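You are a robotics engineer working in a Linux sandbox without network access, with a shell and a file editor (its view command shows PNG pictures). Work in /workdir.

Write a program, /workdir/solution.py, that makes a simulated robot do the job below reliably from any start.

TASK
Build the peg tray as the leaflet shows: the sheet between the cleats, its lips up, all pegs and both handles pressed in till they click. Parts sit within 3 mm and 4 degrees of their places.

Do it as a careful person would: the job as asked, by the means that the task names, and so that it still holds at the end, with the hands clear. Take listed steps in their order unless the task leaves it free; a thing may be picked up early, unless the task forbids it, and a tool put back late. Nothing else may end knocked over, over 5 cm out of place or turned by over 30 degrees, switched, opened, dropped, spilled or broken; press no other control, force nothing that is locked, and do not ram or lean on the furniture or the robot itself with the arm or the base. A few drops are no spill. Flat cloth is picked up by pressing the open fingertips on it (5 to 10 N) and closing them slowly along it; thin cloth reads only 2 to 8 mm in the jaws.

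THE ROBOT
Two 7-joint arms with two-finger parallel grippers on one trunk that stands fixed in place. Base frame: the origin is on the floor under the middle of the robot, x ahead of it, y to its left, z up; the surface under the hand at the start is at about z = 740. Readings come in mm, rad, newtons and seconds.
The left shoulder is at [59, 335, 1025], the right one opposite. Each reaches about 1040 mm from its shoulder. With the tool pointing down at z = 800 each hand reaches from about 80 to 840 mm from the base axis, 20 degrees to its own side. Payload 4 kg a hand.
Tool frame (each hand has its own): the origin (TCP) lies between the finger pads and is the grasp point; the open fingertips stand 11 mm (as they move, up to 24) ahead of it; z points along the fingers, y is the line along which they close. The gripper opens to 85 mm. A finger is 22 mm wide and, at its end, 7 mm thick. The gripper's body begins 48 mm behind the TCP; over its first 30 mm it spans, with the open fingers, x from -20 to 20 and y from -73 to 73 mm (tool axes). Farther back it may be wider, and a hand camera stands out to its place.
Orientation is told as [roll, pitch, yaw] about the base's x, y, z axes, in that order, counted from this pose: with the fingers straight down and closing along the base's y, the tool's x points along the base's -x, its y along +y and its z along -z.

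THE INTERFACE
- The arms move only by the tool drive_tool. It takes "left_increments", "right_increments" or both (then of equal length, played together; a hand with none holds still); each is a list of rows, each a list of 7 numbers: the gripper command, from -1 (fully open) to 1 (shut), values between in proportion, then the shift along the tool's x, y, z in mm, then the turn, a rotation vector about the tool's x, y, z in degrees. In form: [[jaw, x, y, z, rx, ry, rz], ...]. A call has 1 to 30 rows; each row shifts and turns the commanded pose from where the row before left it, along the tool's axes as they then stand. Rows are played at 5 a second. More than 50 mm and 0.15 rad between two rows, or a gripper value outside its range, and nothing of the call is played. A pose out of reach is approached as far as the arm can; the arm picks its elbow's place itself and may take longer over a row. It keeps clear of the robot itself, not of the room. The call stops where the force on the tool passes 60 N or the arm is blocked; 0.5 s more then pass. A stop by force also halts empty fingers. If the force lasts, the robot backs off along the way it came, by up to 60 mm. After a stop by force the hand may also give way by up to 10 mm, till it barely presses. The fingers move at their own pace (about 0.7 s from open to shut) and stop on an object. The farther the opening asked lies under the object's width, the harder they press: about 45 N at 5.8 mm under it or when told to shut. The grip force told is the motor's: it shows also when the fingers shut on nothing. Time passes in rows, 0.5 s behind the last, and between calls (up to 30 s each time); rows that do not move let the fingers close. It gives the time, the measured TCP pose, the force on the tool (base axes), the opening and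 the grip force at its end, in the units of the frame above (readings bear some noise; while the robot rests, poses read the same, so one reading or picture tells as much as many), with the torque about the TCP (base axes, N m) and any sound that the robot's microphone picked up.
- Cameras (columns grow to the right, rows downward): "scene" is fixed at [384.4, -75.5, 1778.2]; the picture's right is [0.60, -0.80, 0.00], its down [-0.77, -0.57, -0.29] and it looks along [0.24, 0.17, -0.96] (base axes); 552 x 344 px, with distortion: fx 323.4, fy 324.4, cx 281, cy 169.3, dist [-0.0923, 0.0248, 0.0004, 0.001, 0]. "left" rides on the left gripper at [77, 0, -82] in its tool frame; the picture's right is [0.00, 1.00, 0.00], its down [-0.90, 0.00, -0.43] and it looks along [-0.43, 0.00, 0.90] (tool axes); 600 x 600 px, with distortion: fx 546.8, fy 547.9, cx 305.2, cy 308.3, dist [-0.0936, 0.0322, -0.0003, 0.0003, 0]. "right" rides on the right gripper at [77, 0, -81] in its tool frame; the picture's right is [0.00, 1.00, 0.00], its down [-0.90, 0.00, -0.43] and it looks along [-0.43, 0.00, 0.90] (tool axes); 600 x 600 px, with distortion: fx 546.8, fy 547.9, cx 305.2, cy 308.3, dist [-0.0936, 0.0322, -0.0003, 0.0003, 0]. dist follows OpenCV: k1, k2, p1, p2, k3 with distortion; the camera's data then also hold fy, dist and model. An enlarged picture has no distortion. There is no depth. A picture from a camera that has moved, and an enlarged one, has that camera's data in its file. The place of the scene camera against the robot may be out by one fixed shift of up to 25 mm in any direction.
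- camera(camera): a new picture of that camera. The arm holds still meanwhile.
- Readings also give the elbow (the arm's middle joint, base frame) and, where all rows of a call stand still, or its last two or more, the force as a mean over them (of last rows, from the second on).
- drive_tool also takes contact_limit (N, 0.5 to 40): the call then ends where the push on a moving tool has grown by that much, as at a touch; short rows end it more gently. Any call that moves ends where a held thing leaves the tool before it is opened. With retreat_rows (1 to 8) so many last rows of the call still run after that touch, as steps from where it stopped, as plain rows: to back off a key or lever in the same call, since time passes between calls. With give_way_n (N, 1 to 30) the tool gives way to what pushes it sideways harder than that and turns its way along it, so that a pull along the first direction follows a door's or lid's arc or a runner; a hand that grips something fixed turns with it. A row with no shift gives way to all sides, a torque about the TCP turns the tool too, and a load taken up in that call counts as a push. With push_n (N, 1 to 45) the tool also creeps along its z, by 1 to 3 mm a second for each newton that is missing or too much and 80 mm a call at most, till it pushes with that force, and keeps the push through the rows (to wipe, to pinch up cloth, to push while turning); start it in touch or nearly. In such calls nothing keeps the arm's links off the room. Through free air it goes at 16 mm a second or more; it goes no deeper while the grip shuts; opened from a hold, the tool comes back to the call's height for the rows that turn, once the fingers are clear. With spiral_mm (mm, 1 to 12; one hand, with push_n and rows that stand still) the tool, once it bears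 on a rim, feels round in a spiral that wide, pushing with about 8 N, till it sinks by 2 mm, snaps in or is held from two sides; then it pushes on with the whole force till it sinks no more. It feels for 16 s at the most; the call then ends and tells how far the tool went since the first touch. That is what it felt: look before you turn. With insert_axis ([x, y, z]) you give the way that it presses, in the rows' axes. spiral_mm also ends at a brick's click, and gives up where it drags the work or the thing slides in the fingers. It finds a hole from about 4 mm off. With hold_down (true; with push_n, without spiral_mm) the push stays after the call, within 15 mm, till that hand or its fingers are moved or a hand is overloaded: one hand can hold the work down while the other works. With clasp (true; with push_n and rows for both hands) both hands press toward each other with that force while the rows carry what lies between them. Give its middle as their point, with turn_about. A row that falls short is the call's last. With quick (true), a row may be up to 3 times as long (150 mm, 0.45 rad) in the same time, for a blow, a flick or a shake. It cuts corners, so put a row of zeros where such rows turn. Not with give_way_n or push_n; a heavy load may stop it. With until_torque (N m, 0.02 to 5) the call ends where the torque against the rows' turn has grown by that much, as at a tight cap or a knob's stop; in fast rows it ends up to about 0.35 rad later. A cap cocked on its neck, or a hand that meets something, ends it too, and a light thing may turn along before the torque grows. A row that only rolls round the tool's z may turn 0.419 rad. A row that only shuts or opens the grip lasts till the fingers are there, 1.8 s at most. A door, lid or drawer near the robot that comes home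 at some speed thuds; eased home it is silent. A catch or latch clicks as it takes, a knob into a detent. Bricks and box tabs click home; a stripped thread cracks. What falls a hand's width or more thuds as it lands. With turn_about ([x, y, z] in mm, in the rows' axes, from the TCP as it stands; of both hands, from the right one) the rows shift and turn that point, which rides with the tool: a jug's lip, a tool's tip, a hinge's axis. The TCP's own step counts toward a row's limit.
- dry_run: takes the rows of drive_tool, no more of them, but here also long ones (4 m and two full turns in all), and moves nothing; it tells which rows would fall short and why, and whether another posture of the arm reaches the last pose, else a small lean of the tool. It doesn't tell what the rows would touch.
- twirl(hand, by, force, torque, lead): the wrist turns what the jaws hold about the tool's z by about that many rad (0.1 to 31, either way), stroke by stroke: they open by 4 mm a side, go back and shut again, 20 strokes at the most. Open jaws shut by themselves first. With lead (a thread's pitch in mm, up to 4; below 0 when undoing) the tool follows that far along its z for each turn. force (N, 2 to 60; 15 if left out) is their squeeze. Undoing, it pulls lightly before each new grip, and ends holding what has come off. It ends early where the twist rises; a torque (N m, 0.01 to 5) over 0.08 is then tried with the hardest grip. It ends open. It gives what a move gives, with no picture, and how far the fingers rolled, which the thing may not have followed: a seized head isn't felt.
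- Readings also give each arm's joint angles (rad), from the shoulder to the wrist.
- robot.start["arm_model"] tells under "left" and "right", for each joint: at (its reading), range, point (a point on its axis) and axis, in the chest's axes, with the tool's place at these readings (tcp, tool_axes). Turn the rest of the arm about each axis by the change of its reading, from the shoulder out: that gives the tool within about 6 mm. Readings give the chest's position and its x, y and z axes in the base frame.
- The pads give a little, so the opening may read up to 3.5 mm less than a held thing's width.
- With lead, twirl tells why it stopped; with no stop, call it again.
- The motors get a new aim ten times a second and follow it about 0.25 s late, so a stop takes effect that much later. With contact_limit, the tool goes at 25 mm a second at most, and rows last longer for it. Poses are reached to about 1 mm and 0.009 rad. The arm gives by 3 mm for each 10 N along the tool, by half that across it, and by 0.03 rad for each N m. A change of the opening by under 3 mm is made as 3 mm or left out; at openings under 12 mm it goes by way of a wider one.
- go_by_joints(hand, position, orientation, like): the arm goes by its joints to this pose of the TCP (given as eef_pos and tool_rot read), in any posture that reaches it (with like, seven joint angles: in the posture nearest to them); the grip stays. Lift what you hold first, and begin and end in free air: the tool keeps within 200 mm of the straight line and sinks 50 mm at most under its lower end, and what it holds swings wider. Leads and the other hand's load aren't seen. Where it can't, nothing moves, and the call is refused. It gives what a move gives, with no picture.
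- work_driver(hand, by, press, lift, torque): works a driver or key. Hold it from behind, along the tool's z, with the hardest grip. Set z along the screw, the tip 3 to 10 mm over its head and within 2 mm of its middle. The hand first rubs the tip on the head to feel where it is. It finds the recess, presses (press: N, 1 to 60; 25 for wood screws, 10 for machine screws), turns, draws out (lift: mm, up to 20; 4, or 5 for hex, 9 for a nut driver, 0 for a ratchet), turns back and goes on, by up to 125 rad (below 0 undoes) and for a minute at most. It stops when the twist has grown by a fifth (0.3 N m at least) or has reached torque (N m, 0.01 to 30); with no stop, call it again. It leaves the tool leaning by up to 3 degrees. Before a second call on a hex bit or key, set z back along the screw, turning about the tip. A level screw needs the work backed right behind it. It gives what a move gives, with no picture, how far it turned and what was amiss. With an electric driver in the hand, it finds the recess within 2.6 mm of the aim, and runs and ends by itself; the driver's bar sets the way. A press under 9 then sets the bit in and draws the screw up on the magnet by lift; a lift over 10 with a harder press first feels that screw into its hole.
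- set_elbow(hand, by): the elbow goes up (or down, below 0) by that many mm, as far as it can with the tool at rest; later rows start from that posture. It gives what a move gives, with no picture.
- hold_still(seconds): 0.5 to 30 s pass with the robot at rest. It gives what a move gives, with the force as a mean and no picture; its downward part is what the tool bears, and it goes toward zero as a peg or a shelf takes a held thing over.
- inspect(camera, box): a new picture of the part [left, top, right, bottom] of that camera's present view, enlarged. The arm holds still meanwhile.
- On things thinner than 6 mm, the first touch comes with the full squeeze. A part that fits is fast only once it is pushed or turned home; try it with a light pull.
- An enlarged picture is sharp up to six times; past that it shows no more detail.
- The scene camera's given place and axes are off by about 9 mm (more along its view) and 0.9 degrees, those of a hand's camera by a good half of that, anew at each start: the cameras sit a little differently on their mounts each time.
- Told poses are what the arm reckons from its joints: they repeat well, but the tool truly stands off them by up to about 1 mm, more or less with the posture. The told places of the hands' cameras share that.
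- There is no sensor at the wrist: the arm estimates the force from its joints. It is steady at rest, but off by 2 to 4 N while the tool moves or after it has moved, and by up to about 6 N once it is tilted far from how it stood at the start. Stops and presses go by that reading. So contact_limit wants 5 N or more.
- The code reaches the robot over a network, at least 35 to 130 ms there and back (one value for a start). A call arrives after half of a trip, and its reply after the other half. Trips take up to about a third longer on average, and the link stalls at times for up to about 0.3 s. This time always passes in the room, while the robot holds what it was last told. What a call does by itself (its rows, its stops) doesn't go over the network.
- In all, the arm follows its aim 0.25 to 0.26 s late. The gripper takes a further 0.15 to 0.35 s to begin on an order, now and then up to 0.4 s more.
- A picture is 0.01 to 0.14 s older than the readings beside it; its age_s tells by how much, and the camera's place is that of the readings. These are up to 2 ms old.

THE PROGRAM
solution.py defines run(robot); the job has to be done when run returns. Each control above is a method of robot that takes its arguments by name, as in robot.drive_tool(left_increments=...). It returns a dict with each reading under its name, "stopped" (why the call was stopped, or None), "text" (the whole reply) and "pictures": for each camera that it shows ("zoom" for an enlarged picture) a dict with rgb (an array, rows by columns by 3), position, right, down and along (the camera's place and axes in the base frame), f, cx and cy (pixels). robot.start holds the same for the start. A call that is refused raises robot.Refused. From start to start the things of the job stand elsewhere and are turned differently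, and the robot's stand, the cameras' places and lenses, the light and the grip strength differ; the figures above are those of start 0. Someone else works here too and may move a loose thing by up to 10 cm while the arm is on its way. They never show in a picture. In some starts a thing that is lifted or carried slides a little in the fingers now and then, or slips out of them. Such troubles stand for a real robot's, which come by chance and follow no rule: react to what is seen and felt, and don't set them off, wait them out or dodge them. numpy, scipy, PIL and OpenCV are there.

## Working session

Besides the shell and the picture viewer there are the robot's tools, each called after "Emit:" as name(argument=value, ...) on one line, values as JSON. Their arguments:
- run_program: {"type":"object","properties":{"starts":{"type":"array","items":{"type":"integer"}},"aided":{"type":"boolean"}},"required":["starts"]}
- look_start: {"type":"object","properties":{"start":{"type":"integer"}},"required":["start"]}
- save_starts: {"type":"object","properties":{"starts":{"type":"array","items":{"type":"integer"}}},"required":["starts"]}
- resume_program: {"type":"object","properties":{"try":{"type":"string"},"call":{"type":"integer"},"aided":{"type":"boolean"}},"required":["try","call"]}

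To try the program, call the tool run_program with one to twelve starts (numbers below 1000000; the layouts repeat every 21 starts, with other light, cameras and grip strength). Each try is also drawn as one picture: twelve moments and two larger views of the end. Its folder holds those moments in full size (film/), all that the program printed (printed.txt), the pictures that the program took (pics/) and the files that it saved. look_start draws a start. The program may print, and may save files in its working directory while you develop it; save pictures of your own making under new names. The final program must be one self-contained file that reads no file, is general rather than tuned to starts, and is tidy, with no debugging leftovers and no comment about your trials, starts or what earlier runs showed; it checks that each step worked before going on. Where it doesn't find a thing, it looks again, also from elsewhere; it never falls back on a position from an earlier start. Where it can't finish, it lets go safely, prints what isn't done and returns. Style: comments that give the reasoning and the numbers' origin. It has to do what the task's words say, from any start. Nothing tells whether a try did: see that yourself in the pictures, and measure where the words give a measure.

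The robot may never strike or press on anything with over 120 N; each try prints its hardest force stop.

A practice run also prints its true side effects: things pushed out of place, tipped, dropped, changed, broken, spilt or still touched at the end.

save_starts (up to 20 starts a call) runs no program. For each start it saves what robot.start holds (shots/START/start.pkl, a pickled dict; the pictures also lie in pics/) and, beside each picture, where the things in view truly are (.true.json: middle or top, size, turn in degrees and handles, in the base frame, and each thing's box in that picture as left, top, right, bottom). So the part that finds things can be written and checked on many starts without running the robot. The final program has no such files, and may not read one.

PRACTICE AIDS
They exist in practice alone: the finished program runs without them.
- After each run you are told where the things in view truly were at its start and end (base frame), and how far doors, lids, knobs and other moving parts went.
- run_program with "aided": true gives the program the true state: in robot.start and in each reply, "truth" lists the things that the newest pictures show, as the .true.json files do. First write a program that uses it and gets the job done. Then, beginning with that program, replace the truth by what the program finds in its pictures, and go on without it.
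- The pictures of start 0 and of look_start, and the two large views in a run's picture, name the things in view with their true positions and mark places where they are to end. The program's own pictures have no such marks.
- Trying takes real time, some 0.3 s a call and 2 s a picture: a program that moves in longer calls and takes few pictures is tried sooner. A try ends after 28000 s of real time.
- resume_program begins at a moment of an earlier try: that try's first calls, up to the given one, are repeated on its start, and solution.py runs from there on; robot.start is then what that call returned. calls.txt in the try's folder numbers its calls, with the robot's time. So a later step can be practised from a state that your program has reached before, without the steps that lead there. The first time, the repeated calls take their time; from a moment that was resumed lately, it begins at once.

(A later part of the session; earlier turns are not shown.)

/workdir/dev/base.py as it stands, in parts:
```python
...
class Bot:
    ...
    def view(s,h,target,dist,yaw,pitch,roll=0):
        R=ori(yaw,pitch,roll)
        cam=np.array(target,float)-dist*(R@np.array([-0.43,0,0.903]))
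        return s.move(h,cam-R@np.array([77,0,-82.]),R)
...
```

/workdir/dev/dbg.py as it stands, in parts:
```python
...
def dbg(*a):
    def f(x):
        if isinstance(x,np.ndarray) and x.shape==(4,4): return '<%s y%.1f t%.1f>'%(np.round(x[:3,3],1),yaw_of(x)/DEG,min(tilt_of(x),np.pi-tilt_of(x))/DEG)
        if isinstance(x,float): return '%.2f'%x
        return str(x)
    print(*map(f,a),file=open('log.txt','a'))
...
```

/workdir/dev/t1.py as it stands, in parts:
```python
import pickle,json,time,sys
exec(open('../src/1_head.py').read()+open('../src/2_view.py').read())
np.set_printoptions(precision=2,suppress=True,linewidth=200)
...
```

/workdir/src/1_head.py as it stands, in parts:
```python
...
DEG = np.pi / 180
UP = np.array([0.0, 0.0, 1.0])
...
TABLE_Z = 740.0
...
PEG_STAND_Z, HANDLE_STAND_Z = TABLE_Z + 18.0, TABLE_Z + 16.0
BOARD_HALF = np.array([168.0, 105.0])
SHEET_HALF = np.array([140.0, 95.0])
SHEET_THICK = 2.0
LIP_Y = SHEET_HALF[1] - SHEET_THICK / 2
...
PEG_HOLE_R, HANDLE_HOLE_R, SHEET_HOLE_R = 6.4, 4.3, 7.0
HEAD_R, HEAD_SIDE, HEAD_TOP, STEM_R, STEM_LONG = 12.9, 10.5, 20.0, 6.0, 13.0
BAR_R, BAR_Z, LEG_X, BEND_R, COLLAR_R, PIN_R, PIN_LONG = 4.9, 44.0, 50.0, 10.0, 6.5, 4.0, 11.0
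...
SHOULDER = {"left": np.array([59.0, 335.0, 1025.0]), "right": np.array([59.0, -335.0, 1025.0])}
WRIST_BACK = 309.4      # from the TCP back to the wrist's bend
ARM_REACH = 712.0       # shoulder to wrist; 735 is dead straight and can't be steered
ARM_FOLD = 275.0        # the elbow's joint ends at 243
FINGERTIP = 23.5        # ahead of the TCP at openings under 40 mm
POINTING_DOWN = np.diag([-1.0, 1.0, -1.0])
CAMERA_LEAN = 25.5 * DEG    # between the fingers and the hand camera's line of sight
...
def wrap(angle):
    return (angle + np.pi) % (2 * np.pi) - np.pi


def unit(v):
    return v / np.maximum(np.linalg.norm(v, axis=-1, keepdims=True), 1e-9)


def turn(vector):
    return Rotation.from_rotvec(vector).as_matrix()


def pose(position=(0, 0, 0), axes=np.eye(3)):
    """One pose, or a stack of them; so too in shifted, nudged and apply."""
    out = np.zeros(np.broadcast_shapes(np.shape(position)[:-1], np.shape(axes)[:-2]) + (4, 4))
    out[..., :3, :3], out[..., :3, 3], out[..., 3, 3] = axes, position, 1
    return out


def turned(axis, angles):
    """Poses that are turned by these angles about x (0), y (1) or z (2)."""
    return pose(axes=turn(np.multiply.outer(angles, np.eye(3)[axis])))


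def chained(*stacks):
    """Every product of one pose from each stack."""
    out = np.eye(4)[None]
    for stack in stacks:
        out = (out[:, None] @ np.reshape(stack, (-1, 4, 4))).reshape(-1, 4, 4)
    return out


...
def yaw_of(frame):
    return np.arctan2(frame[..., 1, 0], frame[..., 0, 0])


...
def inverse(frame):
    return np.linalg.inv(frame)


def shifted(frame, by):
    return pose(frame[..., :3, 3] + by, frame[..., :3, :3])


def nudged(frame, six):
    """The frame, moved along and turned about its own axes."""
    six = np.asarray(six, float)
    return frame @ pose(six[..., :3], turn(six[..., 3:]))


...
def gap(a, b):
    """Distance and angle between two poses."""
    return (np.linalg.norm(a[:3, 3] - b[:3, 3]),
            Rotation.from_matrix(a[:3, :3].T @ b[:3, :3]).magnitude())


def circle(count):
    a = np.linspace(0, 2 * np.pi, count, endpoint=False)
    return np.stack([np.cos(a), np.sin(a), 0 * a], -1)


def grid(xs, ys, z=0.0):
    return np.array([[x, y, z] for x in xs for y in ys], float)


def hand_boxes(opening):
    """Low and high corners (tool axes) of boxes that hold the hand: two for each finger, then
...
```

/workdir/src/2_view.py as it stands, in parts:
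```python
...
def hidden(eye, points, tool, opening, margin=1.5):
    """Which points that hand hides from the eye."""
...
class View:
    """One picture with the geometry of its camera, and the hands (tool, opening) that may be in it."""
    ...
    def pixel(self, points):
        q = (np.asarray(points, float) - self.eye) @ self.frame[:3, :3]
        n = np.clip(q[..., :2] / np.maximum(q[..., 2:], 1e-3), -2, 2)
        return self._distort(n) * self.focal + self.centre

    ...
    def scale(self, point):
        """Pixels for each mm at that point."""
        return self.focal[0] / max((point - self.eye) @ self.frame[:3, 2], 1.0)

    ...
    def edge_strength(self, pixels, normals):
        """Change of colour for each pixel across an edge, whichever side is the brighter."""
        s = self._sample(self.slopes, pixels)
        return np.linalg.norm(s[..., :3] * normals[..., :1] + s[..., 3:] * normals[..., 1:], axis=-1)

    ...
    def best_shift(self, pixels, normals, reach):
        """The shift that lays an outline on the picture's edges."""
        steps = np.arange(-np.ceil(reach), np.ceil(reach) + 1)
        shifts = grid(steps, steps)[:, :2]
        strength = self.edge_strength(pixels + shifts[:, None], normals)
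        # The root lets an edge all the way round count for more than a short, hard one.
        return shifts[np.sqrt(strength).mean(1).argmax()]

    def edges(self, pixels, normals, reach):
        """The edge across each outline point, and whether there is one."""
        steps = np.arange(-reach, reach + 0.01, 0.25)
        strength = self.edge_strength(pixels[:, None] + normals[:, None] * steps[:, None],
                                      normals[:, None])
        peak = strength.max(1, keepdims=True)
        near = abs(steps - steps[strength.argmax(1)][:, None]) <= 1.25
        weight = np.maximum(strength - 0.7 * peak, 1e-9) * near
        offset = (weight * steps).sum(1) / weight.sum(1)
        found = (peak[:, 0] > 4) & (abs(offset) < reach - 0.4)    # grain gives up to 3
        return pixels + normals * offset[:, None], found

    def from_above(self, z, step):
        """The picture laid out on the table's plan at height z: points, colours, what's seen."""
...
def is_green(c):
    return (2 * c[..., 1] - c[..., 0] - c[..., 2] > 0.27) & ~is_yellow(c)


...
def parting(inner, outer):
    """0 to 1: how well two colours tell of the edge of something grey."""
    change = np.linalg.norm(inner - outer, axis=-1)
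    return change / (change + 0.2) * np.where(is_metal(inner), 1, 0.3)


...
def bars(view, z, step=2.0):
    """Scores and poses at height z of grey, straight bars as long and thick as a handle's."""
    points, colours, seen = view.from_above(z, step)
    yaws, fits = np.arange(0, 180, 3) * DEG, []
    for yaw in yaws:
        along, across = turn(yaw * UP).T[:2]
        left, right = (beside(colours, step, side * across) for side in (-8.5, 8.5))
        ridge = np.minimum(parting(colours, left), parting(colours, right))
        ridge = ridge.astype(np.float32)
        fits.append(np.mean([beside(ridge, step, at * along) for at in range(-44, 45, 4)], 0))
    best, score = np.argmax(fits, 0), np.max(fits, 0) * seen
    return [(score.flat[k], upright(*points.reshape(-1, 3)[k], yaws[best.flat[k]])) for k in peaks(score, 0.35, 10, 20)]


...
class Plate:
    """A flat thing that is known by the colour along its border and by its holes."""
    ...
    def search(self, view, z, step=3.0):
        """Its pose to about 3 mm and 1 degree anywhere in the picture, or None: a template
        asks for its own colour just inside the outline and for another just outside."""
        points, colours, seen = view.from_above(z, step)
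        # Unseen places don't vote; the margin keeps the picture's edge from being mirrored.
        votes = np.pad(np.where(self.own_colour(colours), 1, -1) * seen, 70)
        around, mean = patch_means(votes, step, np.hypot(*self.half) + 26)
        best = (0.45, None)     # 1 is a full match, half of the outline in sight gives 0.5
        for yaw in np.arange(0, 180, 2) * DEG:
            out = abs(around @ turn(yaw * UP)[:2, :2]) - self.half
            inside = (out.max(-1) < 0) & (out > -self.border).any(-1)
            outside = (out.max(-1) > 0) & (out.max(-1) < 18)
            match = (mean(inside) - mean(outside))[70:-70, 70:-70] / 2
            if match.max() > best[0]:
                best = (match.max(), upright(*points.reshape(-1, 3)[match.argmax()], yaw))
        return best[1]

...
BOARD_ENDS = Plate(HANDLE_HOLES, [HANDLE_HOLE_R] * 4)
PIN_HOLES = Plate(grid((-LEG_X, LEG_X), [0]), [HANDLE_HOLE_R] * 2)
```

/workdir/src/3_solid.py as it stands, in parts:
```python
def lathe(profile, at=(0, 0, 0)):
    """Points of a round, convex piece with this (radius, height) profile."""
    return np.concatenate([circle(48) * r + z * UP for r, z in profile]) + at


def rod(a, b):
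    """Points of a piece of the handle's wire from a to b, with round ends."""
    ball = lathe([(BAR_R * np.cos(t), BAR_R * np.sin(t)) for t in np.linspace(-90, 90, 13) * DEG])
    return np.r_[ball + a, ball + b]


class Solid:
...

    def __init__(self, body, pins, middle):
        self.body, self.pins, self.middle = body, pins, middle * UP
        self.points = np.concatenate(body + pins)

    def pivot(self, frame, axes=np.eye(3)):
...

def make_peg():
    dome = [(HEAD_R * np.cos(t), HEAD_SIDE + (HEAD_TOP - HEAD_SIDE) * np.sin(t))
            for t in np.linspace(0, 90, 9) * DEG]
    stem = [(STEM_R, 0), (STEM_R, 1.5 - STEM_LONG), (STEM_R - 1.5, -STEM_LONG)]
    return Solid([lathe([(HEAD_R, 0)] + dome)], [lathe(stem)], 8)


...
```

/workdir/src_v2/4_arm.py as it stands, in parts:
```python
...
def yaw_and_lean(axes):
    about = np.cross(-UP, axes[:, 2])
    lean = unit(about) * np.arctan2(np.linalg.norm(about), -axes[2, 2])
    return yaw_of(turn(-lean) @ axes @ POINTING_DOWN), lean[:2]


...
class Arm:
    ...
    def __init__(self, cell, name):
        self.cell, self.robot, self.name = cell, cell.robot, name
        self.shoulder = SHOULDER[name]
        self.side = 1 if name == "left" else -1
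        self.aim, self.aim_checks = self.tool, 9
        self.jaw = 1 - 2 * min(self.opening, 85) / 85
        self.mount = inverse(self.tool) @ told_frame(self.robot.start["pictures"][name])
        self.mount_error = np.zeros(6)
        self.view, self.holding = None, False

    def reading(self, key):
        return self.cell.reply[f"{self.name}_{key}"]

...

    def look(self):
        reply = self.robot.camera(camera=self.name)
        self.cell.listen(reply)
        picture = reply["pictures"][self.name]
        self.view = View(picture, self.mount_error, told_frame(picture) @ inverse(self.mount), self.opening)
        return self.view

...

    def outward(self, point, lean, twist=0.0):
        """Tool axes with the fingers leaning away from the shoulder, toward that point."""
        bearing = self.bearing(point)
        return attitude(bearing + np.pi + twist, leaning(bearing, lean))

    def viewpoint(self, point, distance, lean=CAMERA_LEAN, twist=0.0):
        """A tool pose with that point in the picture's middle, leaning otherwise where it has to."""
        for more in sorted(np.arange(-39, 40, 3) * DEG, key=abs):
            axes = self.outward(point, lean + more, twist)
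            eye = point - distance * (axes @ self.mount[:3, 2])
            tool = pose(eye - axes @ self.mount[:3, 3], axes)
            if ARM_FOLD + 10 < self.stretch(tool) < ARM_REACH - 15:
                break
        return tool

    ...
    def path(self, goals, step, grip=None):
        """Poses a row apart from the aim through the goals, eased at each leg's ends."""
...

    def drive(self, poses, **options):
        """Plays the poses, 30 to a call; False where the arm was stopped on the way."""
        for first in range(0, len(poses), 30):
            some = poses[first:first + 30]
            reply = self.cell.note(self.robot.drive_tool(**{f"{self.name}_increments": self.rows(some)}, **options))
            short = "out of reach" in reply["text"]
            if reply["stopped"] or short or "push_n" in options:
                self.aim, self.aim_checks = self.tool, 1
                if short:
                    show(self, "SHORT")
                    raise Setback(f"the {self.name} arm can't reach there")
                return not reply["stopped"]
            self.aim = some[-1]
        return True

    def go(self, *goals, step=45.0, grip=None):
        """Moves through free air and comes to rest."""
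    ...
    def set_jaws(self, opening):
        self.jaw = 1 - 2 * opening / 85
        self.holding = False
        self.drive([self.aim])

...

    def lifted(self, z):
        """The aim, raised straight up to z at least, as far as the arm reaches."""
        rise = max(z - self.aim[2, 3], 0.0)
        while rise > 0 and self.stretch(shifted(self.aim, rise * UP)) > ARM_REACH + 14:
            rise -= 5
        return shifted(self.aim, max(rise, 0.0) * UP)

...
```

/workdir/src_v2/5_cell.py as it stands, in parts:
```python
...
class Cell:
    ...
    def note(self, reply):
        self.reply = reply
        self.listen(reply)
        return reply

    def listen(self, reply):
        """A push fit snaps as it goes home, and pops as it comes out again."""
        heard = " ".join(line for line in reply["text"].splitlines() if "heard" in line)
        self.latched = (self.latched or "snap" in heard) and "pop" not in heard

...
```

View /tmp/a.png

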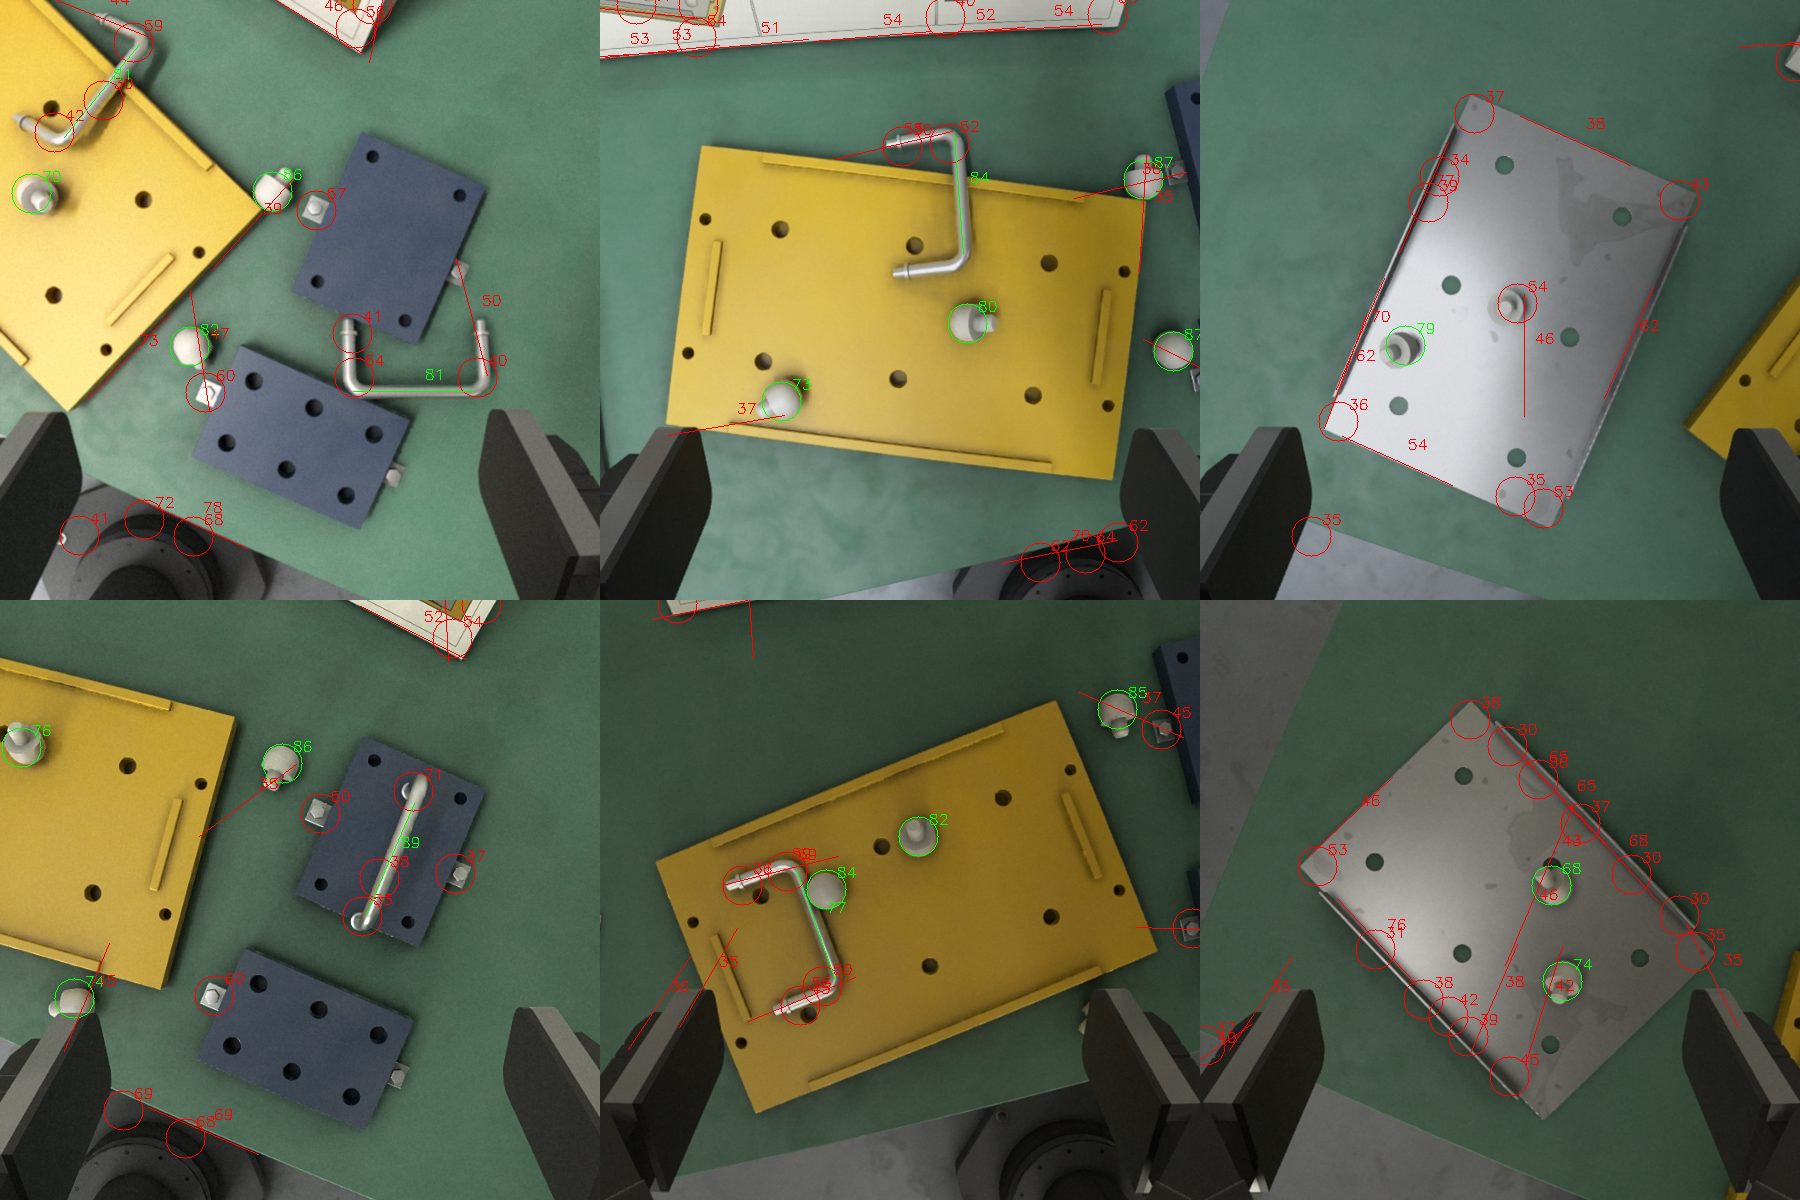

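```bash
cd /workdir; python3 - <<'E'
s=open('src/1_head.py').read()
s=s.replace('''    return np.arctan2(frame[..., 1, 0], frame[..., 0, 0])
''','''    """The turn about the vertical that is left when the tilt is taken out."""
    return np.arctan2(frame[..., 1, 0] - frame[..., 0, 1], frame[..., 0, 0] + frame[..., 1, 1])
''')
s=s.replace('''WRIST_BACK = 309.4      # from the TCP back to the wrist's bend
''','''UPPER_ARM, FOREARM = 420.8, 314.5
WRIST_BACK = 309.4      # from the TCP back to the wrist's bend
''')
s=s.replace('''POINTING_DOWN =''','''JAW_ROOM = 4.5          # between each finger and a part that it is to take
POINTING_DOWN =''',1)
s=s.replace('''def grid(xs, ys, z=0.0):''','''def steps(first, last, step):
    """Angles that are given in degrees, the last one included."""
    return np.arange(first, last + step / 2, step) * DEG


def grid(xs, ys, z=0.0):''')
open('src/1_head.py','w').write(s)

s=open('src/2_view.py').read()
s=s.replace("steps = np.arange(-np.ceil(reach), np.ceil(reach) + 1)\n        shifts = grid(steps, steps)[:, :2]","span = np.arange(-np.ceil(reach), np.ceil(reach) + 1)\n        shifts = grid(span, span)[:, :2]")
s=s.replace('''        steps = np.arange(-reach, reach + 0.01, 0.25)
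        strength = self.edge_strength(pixels[:, None] + normals[:, None] * steps[:, None],''','''        span = np.arange(-reach, reach + 0.01, 0.25)
        strength = self.edge_strength(pixels[:, None] + normals[:, None] * span[:, None],''')
s=s.replace("near = abs(steps - steps[strength.argmax(1)][:, None]) <= 1.25","near = abs(span - span[strength.argmax(1)][:, None]) <= 1.25").replace("offset = (weight * steps).sum(1)","offset = (weight * span).sum(1)")
s=s.replace("yaws, fits = np.arange(0, 180, 3) * DEG, []","yaws, fits = steps(0, 177, 3), []").replace("for yaw in np.arange(0, 180, 2) * DEG:","for yaw in steps(0, 178, 2):")
s=s.replace('''        ridge = np.minimum(parting(colours, left), parting(colours, right))
        ridge = ridge.astype(np.float32)
''','''        ridge = np.minimum(parting(colours, left), parting(colours, right))
''')
s=s.replace('''PIN_HOLES = Plate(grid((-LEG_X, LEG_X), [0]), [HANDLE_HOLE_R] * 2)''','')
open('src/2_view.py','w').write(s.rstrip()+'\n')

s=open('src/3_solid.py').read()
a=s.index('def make_peg')
s=s[:a]
s=s.replace('''    def __init__(self, body, pins, middle):
        self.body, self.pins, self.middle = body, pins, middle * UP
        self.points = np.concatenate(body + pins)
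''','''    def __init__(self, body, pins, middle):
        self.body, self.pins, self.middle = body, pins, middle * UP
        self.points = np.concatenate(body + pins)[::3]
''')
s+='''def holds_on(axes, angles, across, deep):
    """Tool poses that pinch a round piece across the y of these poses, with the fingers at these
    angles to their z and the piece so far across the pads and so deep in them; and their costs.
    A pad's corner reaches where its middle would put the fingertips on the ground, but holds less well."""
    touch = grid(across, deep)[:, [0, 2, 1]]
    tools = chained(axes, turned(1, angles), pose(axes=POINTING_DOWN), pose(touch * [-1, 0, 1] - FINGERTIP * UP))
    costs = 1.5 / touch[:, 2] + 1 / (11 - abs(touch[:, 0]))
    return tools, np.tile(costs, len(tools) // len(touch))


class Kind(Solid):
    """A sort of part, with the ways in which it can be held and can lie."""

    def __init__(self, *shape):
        super().__init__(*shape)
        self.holds, self.costs, self.widths = np.zeros((0, 4, 4)), np.zeros(0), np.zeros(0)
        self.true = np.zeros(0, bool)

    def add_holds(self, tools, costs, width, true=True):
        """Only in a true hold does the part keep the pose that it was taken in."""
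        self.holds, self.costs = np.r_[self.holds, tools], np.r_[self.costs, costs]
        self.widths, self.true = np.r_[self.widths, [width] * len(costs)], np.r_[self.true, [true] * len(costs)]

    def lying_on(self, frames, z):
        return shifted(frames, (z - apply(frames, self.points)[..., 2].min(-1, keepdims=True)) * UP)


class Peg(Kind):
    name, span, pin_long, top, seen_at = "peg", 120, STEM_LONG, HEAD_TOP, 9
    holes = Plate([[0, 0, 0]], [SHEET_HOLE_R])
    twins = turned(2, steps(0, 350, 10))
    # It comes to rest on rim and stem, on the head's side, or on the dome.
    rests = chained(turned(2, steps(0, 315, 45)), turned(1, np.array([58, 90, 127]) * DEG))
    attitudes = np.concatenate([chained(turned(2, steps(0, 359, 360 / count)[:count]), turned(1, tilt * DEG))
                                for tilt, count in ((0, 1), (30, 5), (58, 9), (90, 10), (127, 8), (158, 4), (180, 1))])
    # The spreads of its pose about where it is seen from afar, and about its place in the jaws (y).
    astray, slide = np.array([4, 4, 7, 0.2, 0.2, 0.2]), np.array([3.5, 1.2, 4, 0.015, 0.12, 0])
    candidates = staticmethod(spots)

    def __init__(self):
        dome = [(HEAD_R * np.cos(t), HEAD_SIDE + (HEAD_TOP - HEAD_SIDE) * np.sin(t)) for t in steps(0, 90, 10)]
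        stem = [(STEM_R, 0), (STEM_R, 1.5 - STEM_LONG), (STEM_R - 1.5, -STEM_LONG)]
        super().__init__([lathe([(HEAD_R, 0)] + dome)], [lathe(stem)], 8)
        self.add_holds(*holds_on(pose(6.5 * UP), steps(-180, 175, 5), (-5, 0, 5), (2.5, 3.5, 5, 9)), 2 * HEAD_R)
        # Against a wall the jaws can't straddle the head. Pinched aslant or end to end, it can be carried off.
        for slant in np.array([-90, -60, -30, 30, 60, 90]) * DEG:
            reach = self.points @ turned(0, slant)[:3, 1]
            ends = [self.points[side * reach > (side * reach).max() - 0.7].mean(0) for side in (-1, 1)]
            tools, costs = holds_on(pose(np.mean(ends, 0)) @ turned(0, slant), steps(-180, 165, 15), (-5, 0, 5), (6, 10))
            self.add_holds(tools, costs + 1, round(np.ptp(reach)), False)


class Handle(Kind):
    name, span, pin_long, top, seen_at = "handle", 190, PIN_LONG, BAR_Z + BAR_R, BAR_R
    holes = Plate(grid((-LEG_X, LEG_X), [0]), [HANDLE_HOLE_R] * 2)
    twins = turned(2, np.array([0, np.pi]))
    rests = chained(turned(2, steps(0, 330, 30)), turned(0, 88 * DEG))
    attitudes = chained(turned(1, steps(-14, 14, 14)), turned(0, steps(0, 340, 20)))
    astray, slide = np.array([7, 3, 12, 0.15, 0.12, 0.04]), np.array([4, 3, 4, 0.15, 0.08, 0.04])
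    candidates = staticmethod(bars)

    def __init__(self):
        bend = [np.array([LEG_X - BEND_R + BEND_R * np.sin(t), 0, BAR_Z - BEND_R + BEND_R * np.cos(t)])
                for t in steps(0, 90, 22.5)] + [np.array([LEG_X, 0, BAR_R])]
        line = [p * [-1, 1, 1] for p in bend[::-1]] + bend
        feet = grid((-LEG_X, LEG_X), [0])
        pin = [(PIN_R, 0), (PIN_R, 1 - PIN_LONG), (PIN_R - 1, -PIN_LONG)]
        super().__init__([rod(a, b) for a, b in zip(line, line[1:])]
                         + [lathe([(COLLAR_R, 0), (COLLAR_R, 3)], at) for at in feet],
                         [lathe(pin, at) for at in feet], BAR_Z)
        angles = np.r_[steps(-144, -36, 6), steps(36, 144, 6)]
        bar = chained(pose(BAR_Z * UP), turned(1, np.pi / 2), turned(2, steps(0, 354, 6)))
        self.add_holds(*holds_on(bar, angles, (-5, 0, 5), (3.2, 13)), 2 * BAR_R)
        # Lying flat, it can be stood up only by a leg. The rest of it has to keep off the open hand.
        leg = chained(pose([LEG_X, 0, 15]), turned(2, steps(0, 354, 6)))
        tools, costs = holds_on(leg, angles, (-5, 0, 5), (2.5, 3.2, 8))
        wire = np.concatenate([np.linspace(a, b, 1 + int(np.linalg.norm(a - b) / 3)) for a, b in zip(line, line[1:])]
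                              + [at + 4 * circle(6) for at in feet])
        wire, free = apply(inverse(tools), wire), True
        for low, high in hand_boxes(2 * (BAR_R + JAW_ROOM)):
            free &= np.linalg.norm(wire - np.clip(wire, low, high), axis=-1).min(1) > BAR_R + 1.5
        self.add_holds(tools[free], costs[free] + 1, 2 * BAR_R)


PEG, HANDLE = Peg(), Handle()


# ---------------------------------------------------------------- the table

class Terrain:
    """What stands on the table, as heights over its plan."""
    STEP, CORNER, CELLS = 2.0, np.array([380, -600]), np.array([385, 800])

    def __init__(self):
        self.seen, self.bare = np.zeros((2, *self.CELLS[::-1]), bool)
        self.plan = np.stack(np.meshgrid(*map(np.arange, self.CELLS)), -1) * self.STEP + self.CORNER
        self.stands = np.zeros_like(self.seen)
        self.height = self.barred = None

    def cells(self, points):
        """Rows and columns."""
        index = np.clip((points[..., :2] - self.CORNER) / self.STEP + 0.5, 0, self.CELLS - 1).astype(int)
        return index[..., 1], index[..., 0]

    def under(self, points, margin=0.0):
        """The cells under a convex thing, and within a margin of it."""
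        mask = np.zeros(self.seen.shape, np.uint8)
        around = points[:, None] + margin * circle(8)
        cv2.fillConvexPoly(mask, cv2.convexHull(np.stack(self.cells(around)[::-1], -1).reshape(-1, 2).astype(np.int32)), 1)
        return mask > 0

    def learn(self, view):
        """Where any view shows the table's green, nothing big stands."""
        points, colours, seen = view.from_above(TABLE_Z, self.STEP)
        self.seen[self.cells(points[seen])] = True
        self.bare[self.cells(points[seen & is_green(colours)])] = True

    def draw(self, board, parts):
        """Sets up the heights for the board with its sheet, and these (kind, pose) of parts."""
        def slab(half, z, y=0.0):
            return apply(board, grid((-half[0], half[0]), (y - half[1], y + half[1]), z))

        taken, tray = self.seen & ~self.bare, self.under(slab(BOARD_HALF, 0), 12)
        self.height = np.where(taken & self.stands & ~tray, PEG_STAND_Z, TABLE_Z)
        # The board, the cleats' ring, the sheet in it and its lips.
        for points in ([slab(BOARD_HALF, 0), slab(SHEET_HALF + 8, 4), slab(SHEET_HALF, SHEET_THICK)]
                       + [slab((SHEET_HALF[0], 1), 20, y) for y in (-LIP_Y, LIP_Y)]):
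            self.height[self.under(points)] = points[0, 2]
        for kind, frame in parts:
            for points in (apply(frame, piece) for piece in kind.body):
                self.height = np.maximum(self.height, self.under(points) * points[:, 2].max())
        # Anything else that is wider than a part is the floor beyond the edge or, farther
        # back, the leaflet, whose face rises by 3 in 1 to 270 mm.
        self.barred = cv2.morphologyEx((taken & ~tray & ~self.stands).astype(np.uint8), cv2.MORPH_OPEN, np.ones((21, 21))) > 0
        inside = self.STEP * cv2.distanceTransform((self.barred | ~self.seen).astype(np.uint8), cv2.DIST_L2, 5)
        behind = self.barred & (self.plan[..., 0] > board[0, 3])
        self.height = np.maximum(self.height, behind * (TABLE_Z + np.minimum(3 * inside, 270)))

    def clears(self, tools, width):
        """Where the hand can come along its fingers to these poses and shut on that width."""
        shut, wide = hand_boxes(width), hand_boxes(width + 2 * JAW_ROOM)
        left = np.arange(len(tools))
        for k, (low, high) in enumerate(zip(np.minimum(shut, wide)[:, 0], np.maximum(shut, wide)[:, 1])):
            # Fingers are tested along their edges; the big boxes more coarsely, with a wider berth.
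            spacing, berth, faces = (4.5, 3, 2) if k < 4 else (16, 11, 1)
            height = maximum_filter(self.height, berth) + 1.1
            points = np.array(list(itertools.product(*(np.linspace(a, b, 2 + int((b - a) / spacing)) for a, b in zip(low, high)))))
            points = points[((points == low) | (points == high)).sum(1) >= faces]
            for some in (points[points[:, 2] == high[2]], points, points[points[:, 2] == high[2]] - 40 * UP):
                placed = apply(tools[left], some)
                left = left[(placed[..., 2] > height[self.cells(placed)]).all(1)]
        return np.isin(np.arange(len(tools)), left)

    def free_spot(self, near):
        """A point with 100 mm of bare table all round it, or as much as can be had near that one."""
        room = self.STEP * cv2.distanceTransform((self.bare & (self.height == TABLE_Z)).astype(np.uint8), cv2.DIST_L2, 5)
        score = np.minimum(room, 100) - 0.15 * np.linalg.norm(self.plan - near, axis=-1)
        return np.r_[self.plan.reshape(-1, 2)[score.argmax()], TABLE_Z]
'''
open('src/3_solid.py','w').write(s)

s=open('src/4_arm.py').read()
s=s.replace("    return yaw_of(turn(-lean) @ axes @ POINTING_DOWN), lean[:2]","    return yaw_of(axes @ POINTING_DOWN), lean[:2]")
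s=s.replace('''        self.view, self.holding = None, False
''','''        self.lens = View(self.robot.start["pictures"][name])
        self.holding = False
        # A posture with the elbow up, as at the start, and each wrist joint mid-range.
        self.at_ease = [*self.reading("joint angles")[:4], 0.0, 0.7, 0.0]
''')
a=s.index('    def look(self)'); b=s.index('    def outward(')
s=s[:a]+'''    def look(self, point=None, span=None):
        """The camera's whole view, or the part of it that is span mm wide about a point, enlarged."""
        if point is None:
            reply = self.robot.camera(camera=self.name)
        else:
            self.lens.frame = nudged(self.tool @ self.mount, self.mount_error)
            last = self.lens.size - 1
            half = min(span / 2 * self.lens.scale(point), last.min() / 2)
            middle = np.clip(self.lens.pixel(point), half, last - half)
            reply = self.robot.inspect(camera=self.name, box=[int(v) for v in (*(middle - half), *(middle + half))])
        self.cell.listen(reply)
        return View(reply["pictures"][self.name if point is None else "zoom"], self.mount_error,
                    [(arm.tool, arm.opening) for arm in self.cell.arms])

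    def bearing(self, point):
        return np.arctan2(point[..., 1] - self.shoulder[1], point[..., 0] - self.shoulder[0])

    @staticmethod
    def wrist(tool):
        return tool[..., :3, 3] - WRIST_BACK * tool[..., :3, 2]

    def stretch(self, tool):
        return np.linalg.norm(self.wrist(tool) - self.shoulder, axis=-1)

    def twist(self, tool):
        """The hand's turn from the middle of the last joint's range, where the camera is on
        the side away from the shoulder. The joint ends at 175 degrees either way, and the
        elbow's place adds up to some 20."""
        return wrap(yaw_of(tool[..., :3, :3] @ POINTING_DOWN) - self.bearing(self.wrist(tool)) + np.pi)

    def strain(self, tools, most_lean=62 * DEG):
        """How awkward these poses are, with room to lift from them; infinite out of reach.
        Mainly it is the lean, and more so where the jaws lean or the camera is on the low side."""
        tools = shifted(tools, 30 * UP)
        stretch, twist = self.stretch(tools), abs(self.twist(tools))
        lean = np.arccos(np.clip(-tools[..., 2, 2], -1, 1))
        # The wrist bends by 117 degrees at most, from the forearm as it lies with the elbow up.
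        line, bearing = self.wrist(tools) - self.shoulder, self.bearing(self.wrist(tools))
        pitch = np.arcsin(line[..., 2] / stretch) - np.arccos(np.clip(
            (FOREARM ** 2 + stretch ** 2 - UPPER_ARM ** 2) / (2 * FOREARM * stretch), -1, 1))
        forearm = np.stack([np.cos(pitch) * np.cos(bearing), np.cos(pitch) * np.sin(bearing), np.sin(pitch)], -1)
        bend = np.arccos(np.clip((forearm * tools[..., :3, 2]).sum(-1), -1, 1))
        cost = (lean + 0.4 * abs(tools[..., 2, 1]) + 0.5 * np.maximum(-tools[..., 2, 0], 0) + 0.1 * twist
                + 0.004 * np.maximum(stretch - 685, 0) + 0.5 * np.maximum(0.4 - bend, 0))
        return np.where((ARM_FOLD < stretch) & (stretch < ARM_REACH) & (twist < 150 * DEG)
                        & (lean < most_lean) & (bend < 108 * DEG), cost, np.inf)

    def reaches(self, *tools):
        return np.isfinite(self.strain(np.array(tools))).all()

'''+s[b:]
s=s.replace("for more in sorted(np.arange(-39, 40, 3) * DEG, key=abs):","for more in sorted(steps(-39, 39, 3), key=abs):")
s=s.replace('''    def drive(self, poses, **options):''','''    def could(self, *goals):
        """Whether its joints would take it through these poses."""
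        poses = self.path(goals, 45)
        try:
            rows = self.rows(poses[::-1][::1 + len(poses) // 30][::-1])
            return "short" not in self.robot.dry_run(**{f"{self.name}_increments": rows})["text"]
        except self.robot.Refused:
            return False

    def drive(self, poses, **options):''')
a=s.index('    def lifted(self'); 
s=s[:a]+'''    def above(self, tool, z):
        """That pose, raised to z at least, and drawn in where it would then overreach."""
        tool = shifted(tool, max(z - tool[2, 3], 0) * UP)
        inward = unit((self.shoulder - self.wrist(tool)) * [1, 1, 0])
        return shifted(tool, max(self.stretch(tool) - ARM_REACH - 8, 0) * inward)

    def rise(self, z=CLEAR_Z):
        if self.aim[2, 3] < z - 1:
            self.go(self.above(self.aim, z), step=25)

    def travel(self, goal, opening=None):
        """Goes to the goal over all that is on the table; the jaws change up there."""
        self.rise()
        if opening is not None and abs(self.opening - opening) > 3:
            self.set_jaws(opening)
        self.go(*([self.above(goal, CLEAR_Z)] if goal[2, 3] < CLEAR_Z - 1 else []), goal)

    def swing(self, goal):
        """Goes there by the joints, which ends in an easy posture whatever it began in; False if it can't."""
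        self.rise()
        angles = Rotation.from_matrix(goal[:3, :3] @ POINTING_DOWN).as_euler("xyz")
        try:
            reply = self.robot.go_by_joints(hand=self.name, position=goal[:3, 3].tolist(),
                                            orientation=angles.tolist(), like=self.at_ease)
        except self.robot.Refused as why:
            dbg("REFUSED", str(why)[:200])
            return False
        self.cell.note(reply)
        self.aim, self.aim_checks = self.tool, 1
        return gap(self.tool, goal)[0] < 10

    def park(self):
        """Out to its own side, clear of the other arm and of the work."""
        bearing = self.side * 30 * DEG
        point = np.r_[self.shoulder[:2] + 560 * np.array([np.cos(bearing), np.sin(bearing)]), TABLE_Z + 270]
        goal = pose(point, self.outward(point, 10 * DEG))
        if gap(self.aim, goal)[0] > 10 and not self.swing(goal):
            self.travel(goal)

    def views_of(self, point, span, elevation, marks=None):
        """Yields enlarged views of a point, each from another side. The other hand should hide
        few of the marks. The fingers fill the picture's foot, so the point may be set high in it."""
        other = self.cell.other(self)
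        looking_ahead = pose(axes=[[0, 0, 1], [-1, 0, 0], [0, -1, 0]])
        eyes = chained(pose(point), turned(2, self.bearing(point) + steps(-100, 100, 10)), turned(1, elevation),
                       pose(grid((-310, -380, -450), [0])))
        aims = chained(turned(1, steps(0, 11, 11)), looking_ahead, turned(2, steps(-150, 180, 30)))
        tools = chained(eyes, aims) @ inverse(self.mount)
        headings = np.repeat(yaw_of(eyes), len(aims))
        costs = [np.linalg.norm(eye - point) / 500
                 + (0 if marks is None else 4 * hidden(eye, marks, other.tool, other.opening).mean()) for eye in eyes[:, :3, 3]]
        costs = np.repeat(costs, len(aims)) + self.strain(tools, 80 * DEG)
        # Each hand is some 50 mm thick about its axis and its camera.
        hand = np.r_[np.linspace(FINGERTIP * UP, -WRIST_BACK * UP, 6), self.mount[None, :3, 3]]
        apart = np.linalg.norm(apply(tools, hand)[:, :, None] - apply(other.tool, hand), axis=-1).min((1, 2))
        costs[(apart < 140) | (tools[:, 2, 3] < CLEAR_Z) | ~self.cell.terrain.clears(shifted(tools, -40 * UP), 76)] = np.inf
        aside = np.full(len(tools), 70 * DEG)
        for _ in range(10):
            best = np.argmin(np.where(aside > 35 * DEG, costs - 1.5 * aside, np.inf))
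            if aside[best] < 35 * DEG or np.isinf(costs[best]):
                return
            if self.swing(tools[best]):
                aside = np.minimum(aside, abs(wrap(headings - headings[best])))
                dbg("   view", self.name, "heading %.0f" % (headings[best] / DEG), self.tool, self.reading("joint angles"), self.cell.reply["time_s"])
                yield self.look(point, span)
            costs[np.linalg.norm(self.wrist(tools) - self.wrist(tools[best]), axis=-1) < 70] = np.inf
'''
open('src/4_arm.py','w').write(s)
s=open('src/1_head.py').read()
s=s.replace('''BOARD_HALF =''','''CLEAR_Z = TABLE_Z + 130.0      # with the TCP here, the fingertips pass 40 mm over the handles
BOARD_HALF =''',1)
open('src/1_head.py','w').write(s)
E
cat src/6_sheet.py | grep -n "reaches\|travel\|lifted\|arange" ; grep -n "travel\|lifted" src/5_cell.py
```

```text
17:            (cell.left, cell.right), (-1, 1), (0, np.pi), (0, np.pi), np.arange(-30, 31, 5) * DEG):
20:        if arm.reaches(shifted(pick, 80 * UP), shifted(place, 80 * UP)):
62:    arm.travel(shifted(pick, 60 * UP), opening=25)
83:    show(arm, "lifted %.0f %.1f" % (height, arm.reading("grasp_force")))
124:        eye.travel(eye.viewpoint(cell.board[:3, 3], 450, 65 * DEG), opening=85)
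42:                arm.travel(arm.viewpoint(point, 440), opening=85)
79:            arm.drive(arm.path([arm.lifted(TABLE_Z + 130)], 15))
87:            arm.travel(arm.viewpoint(start[:3, 3], distance, lean * DEG, twist * DEG))
```

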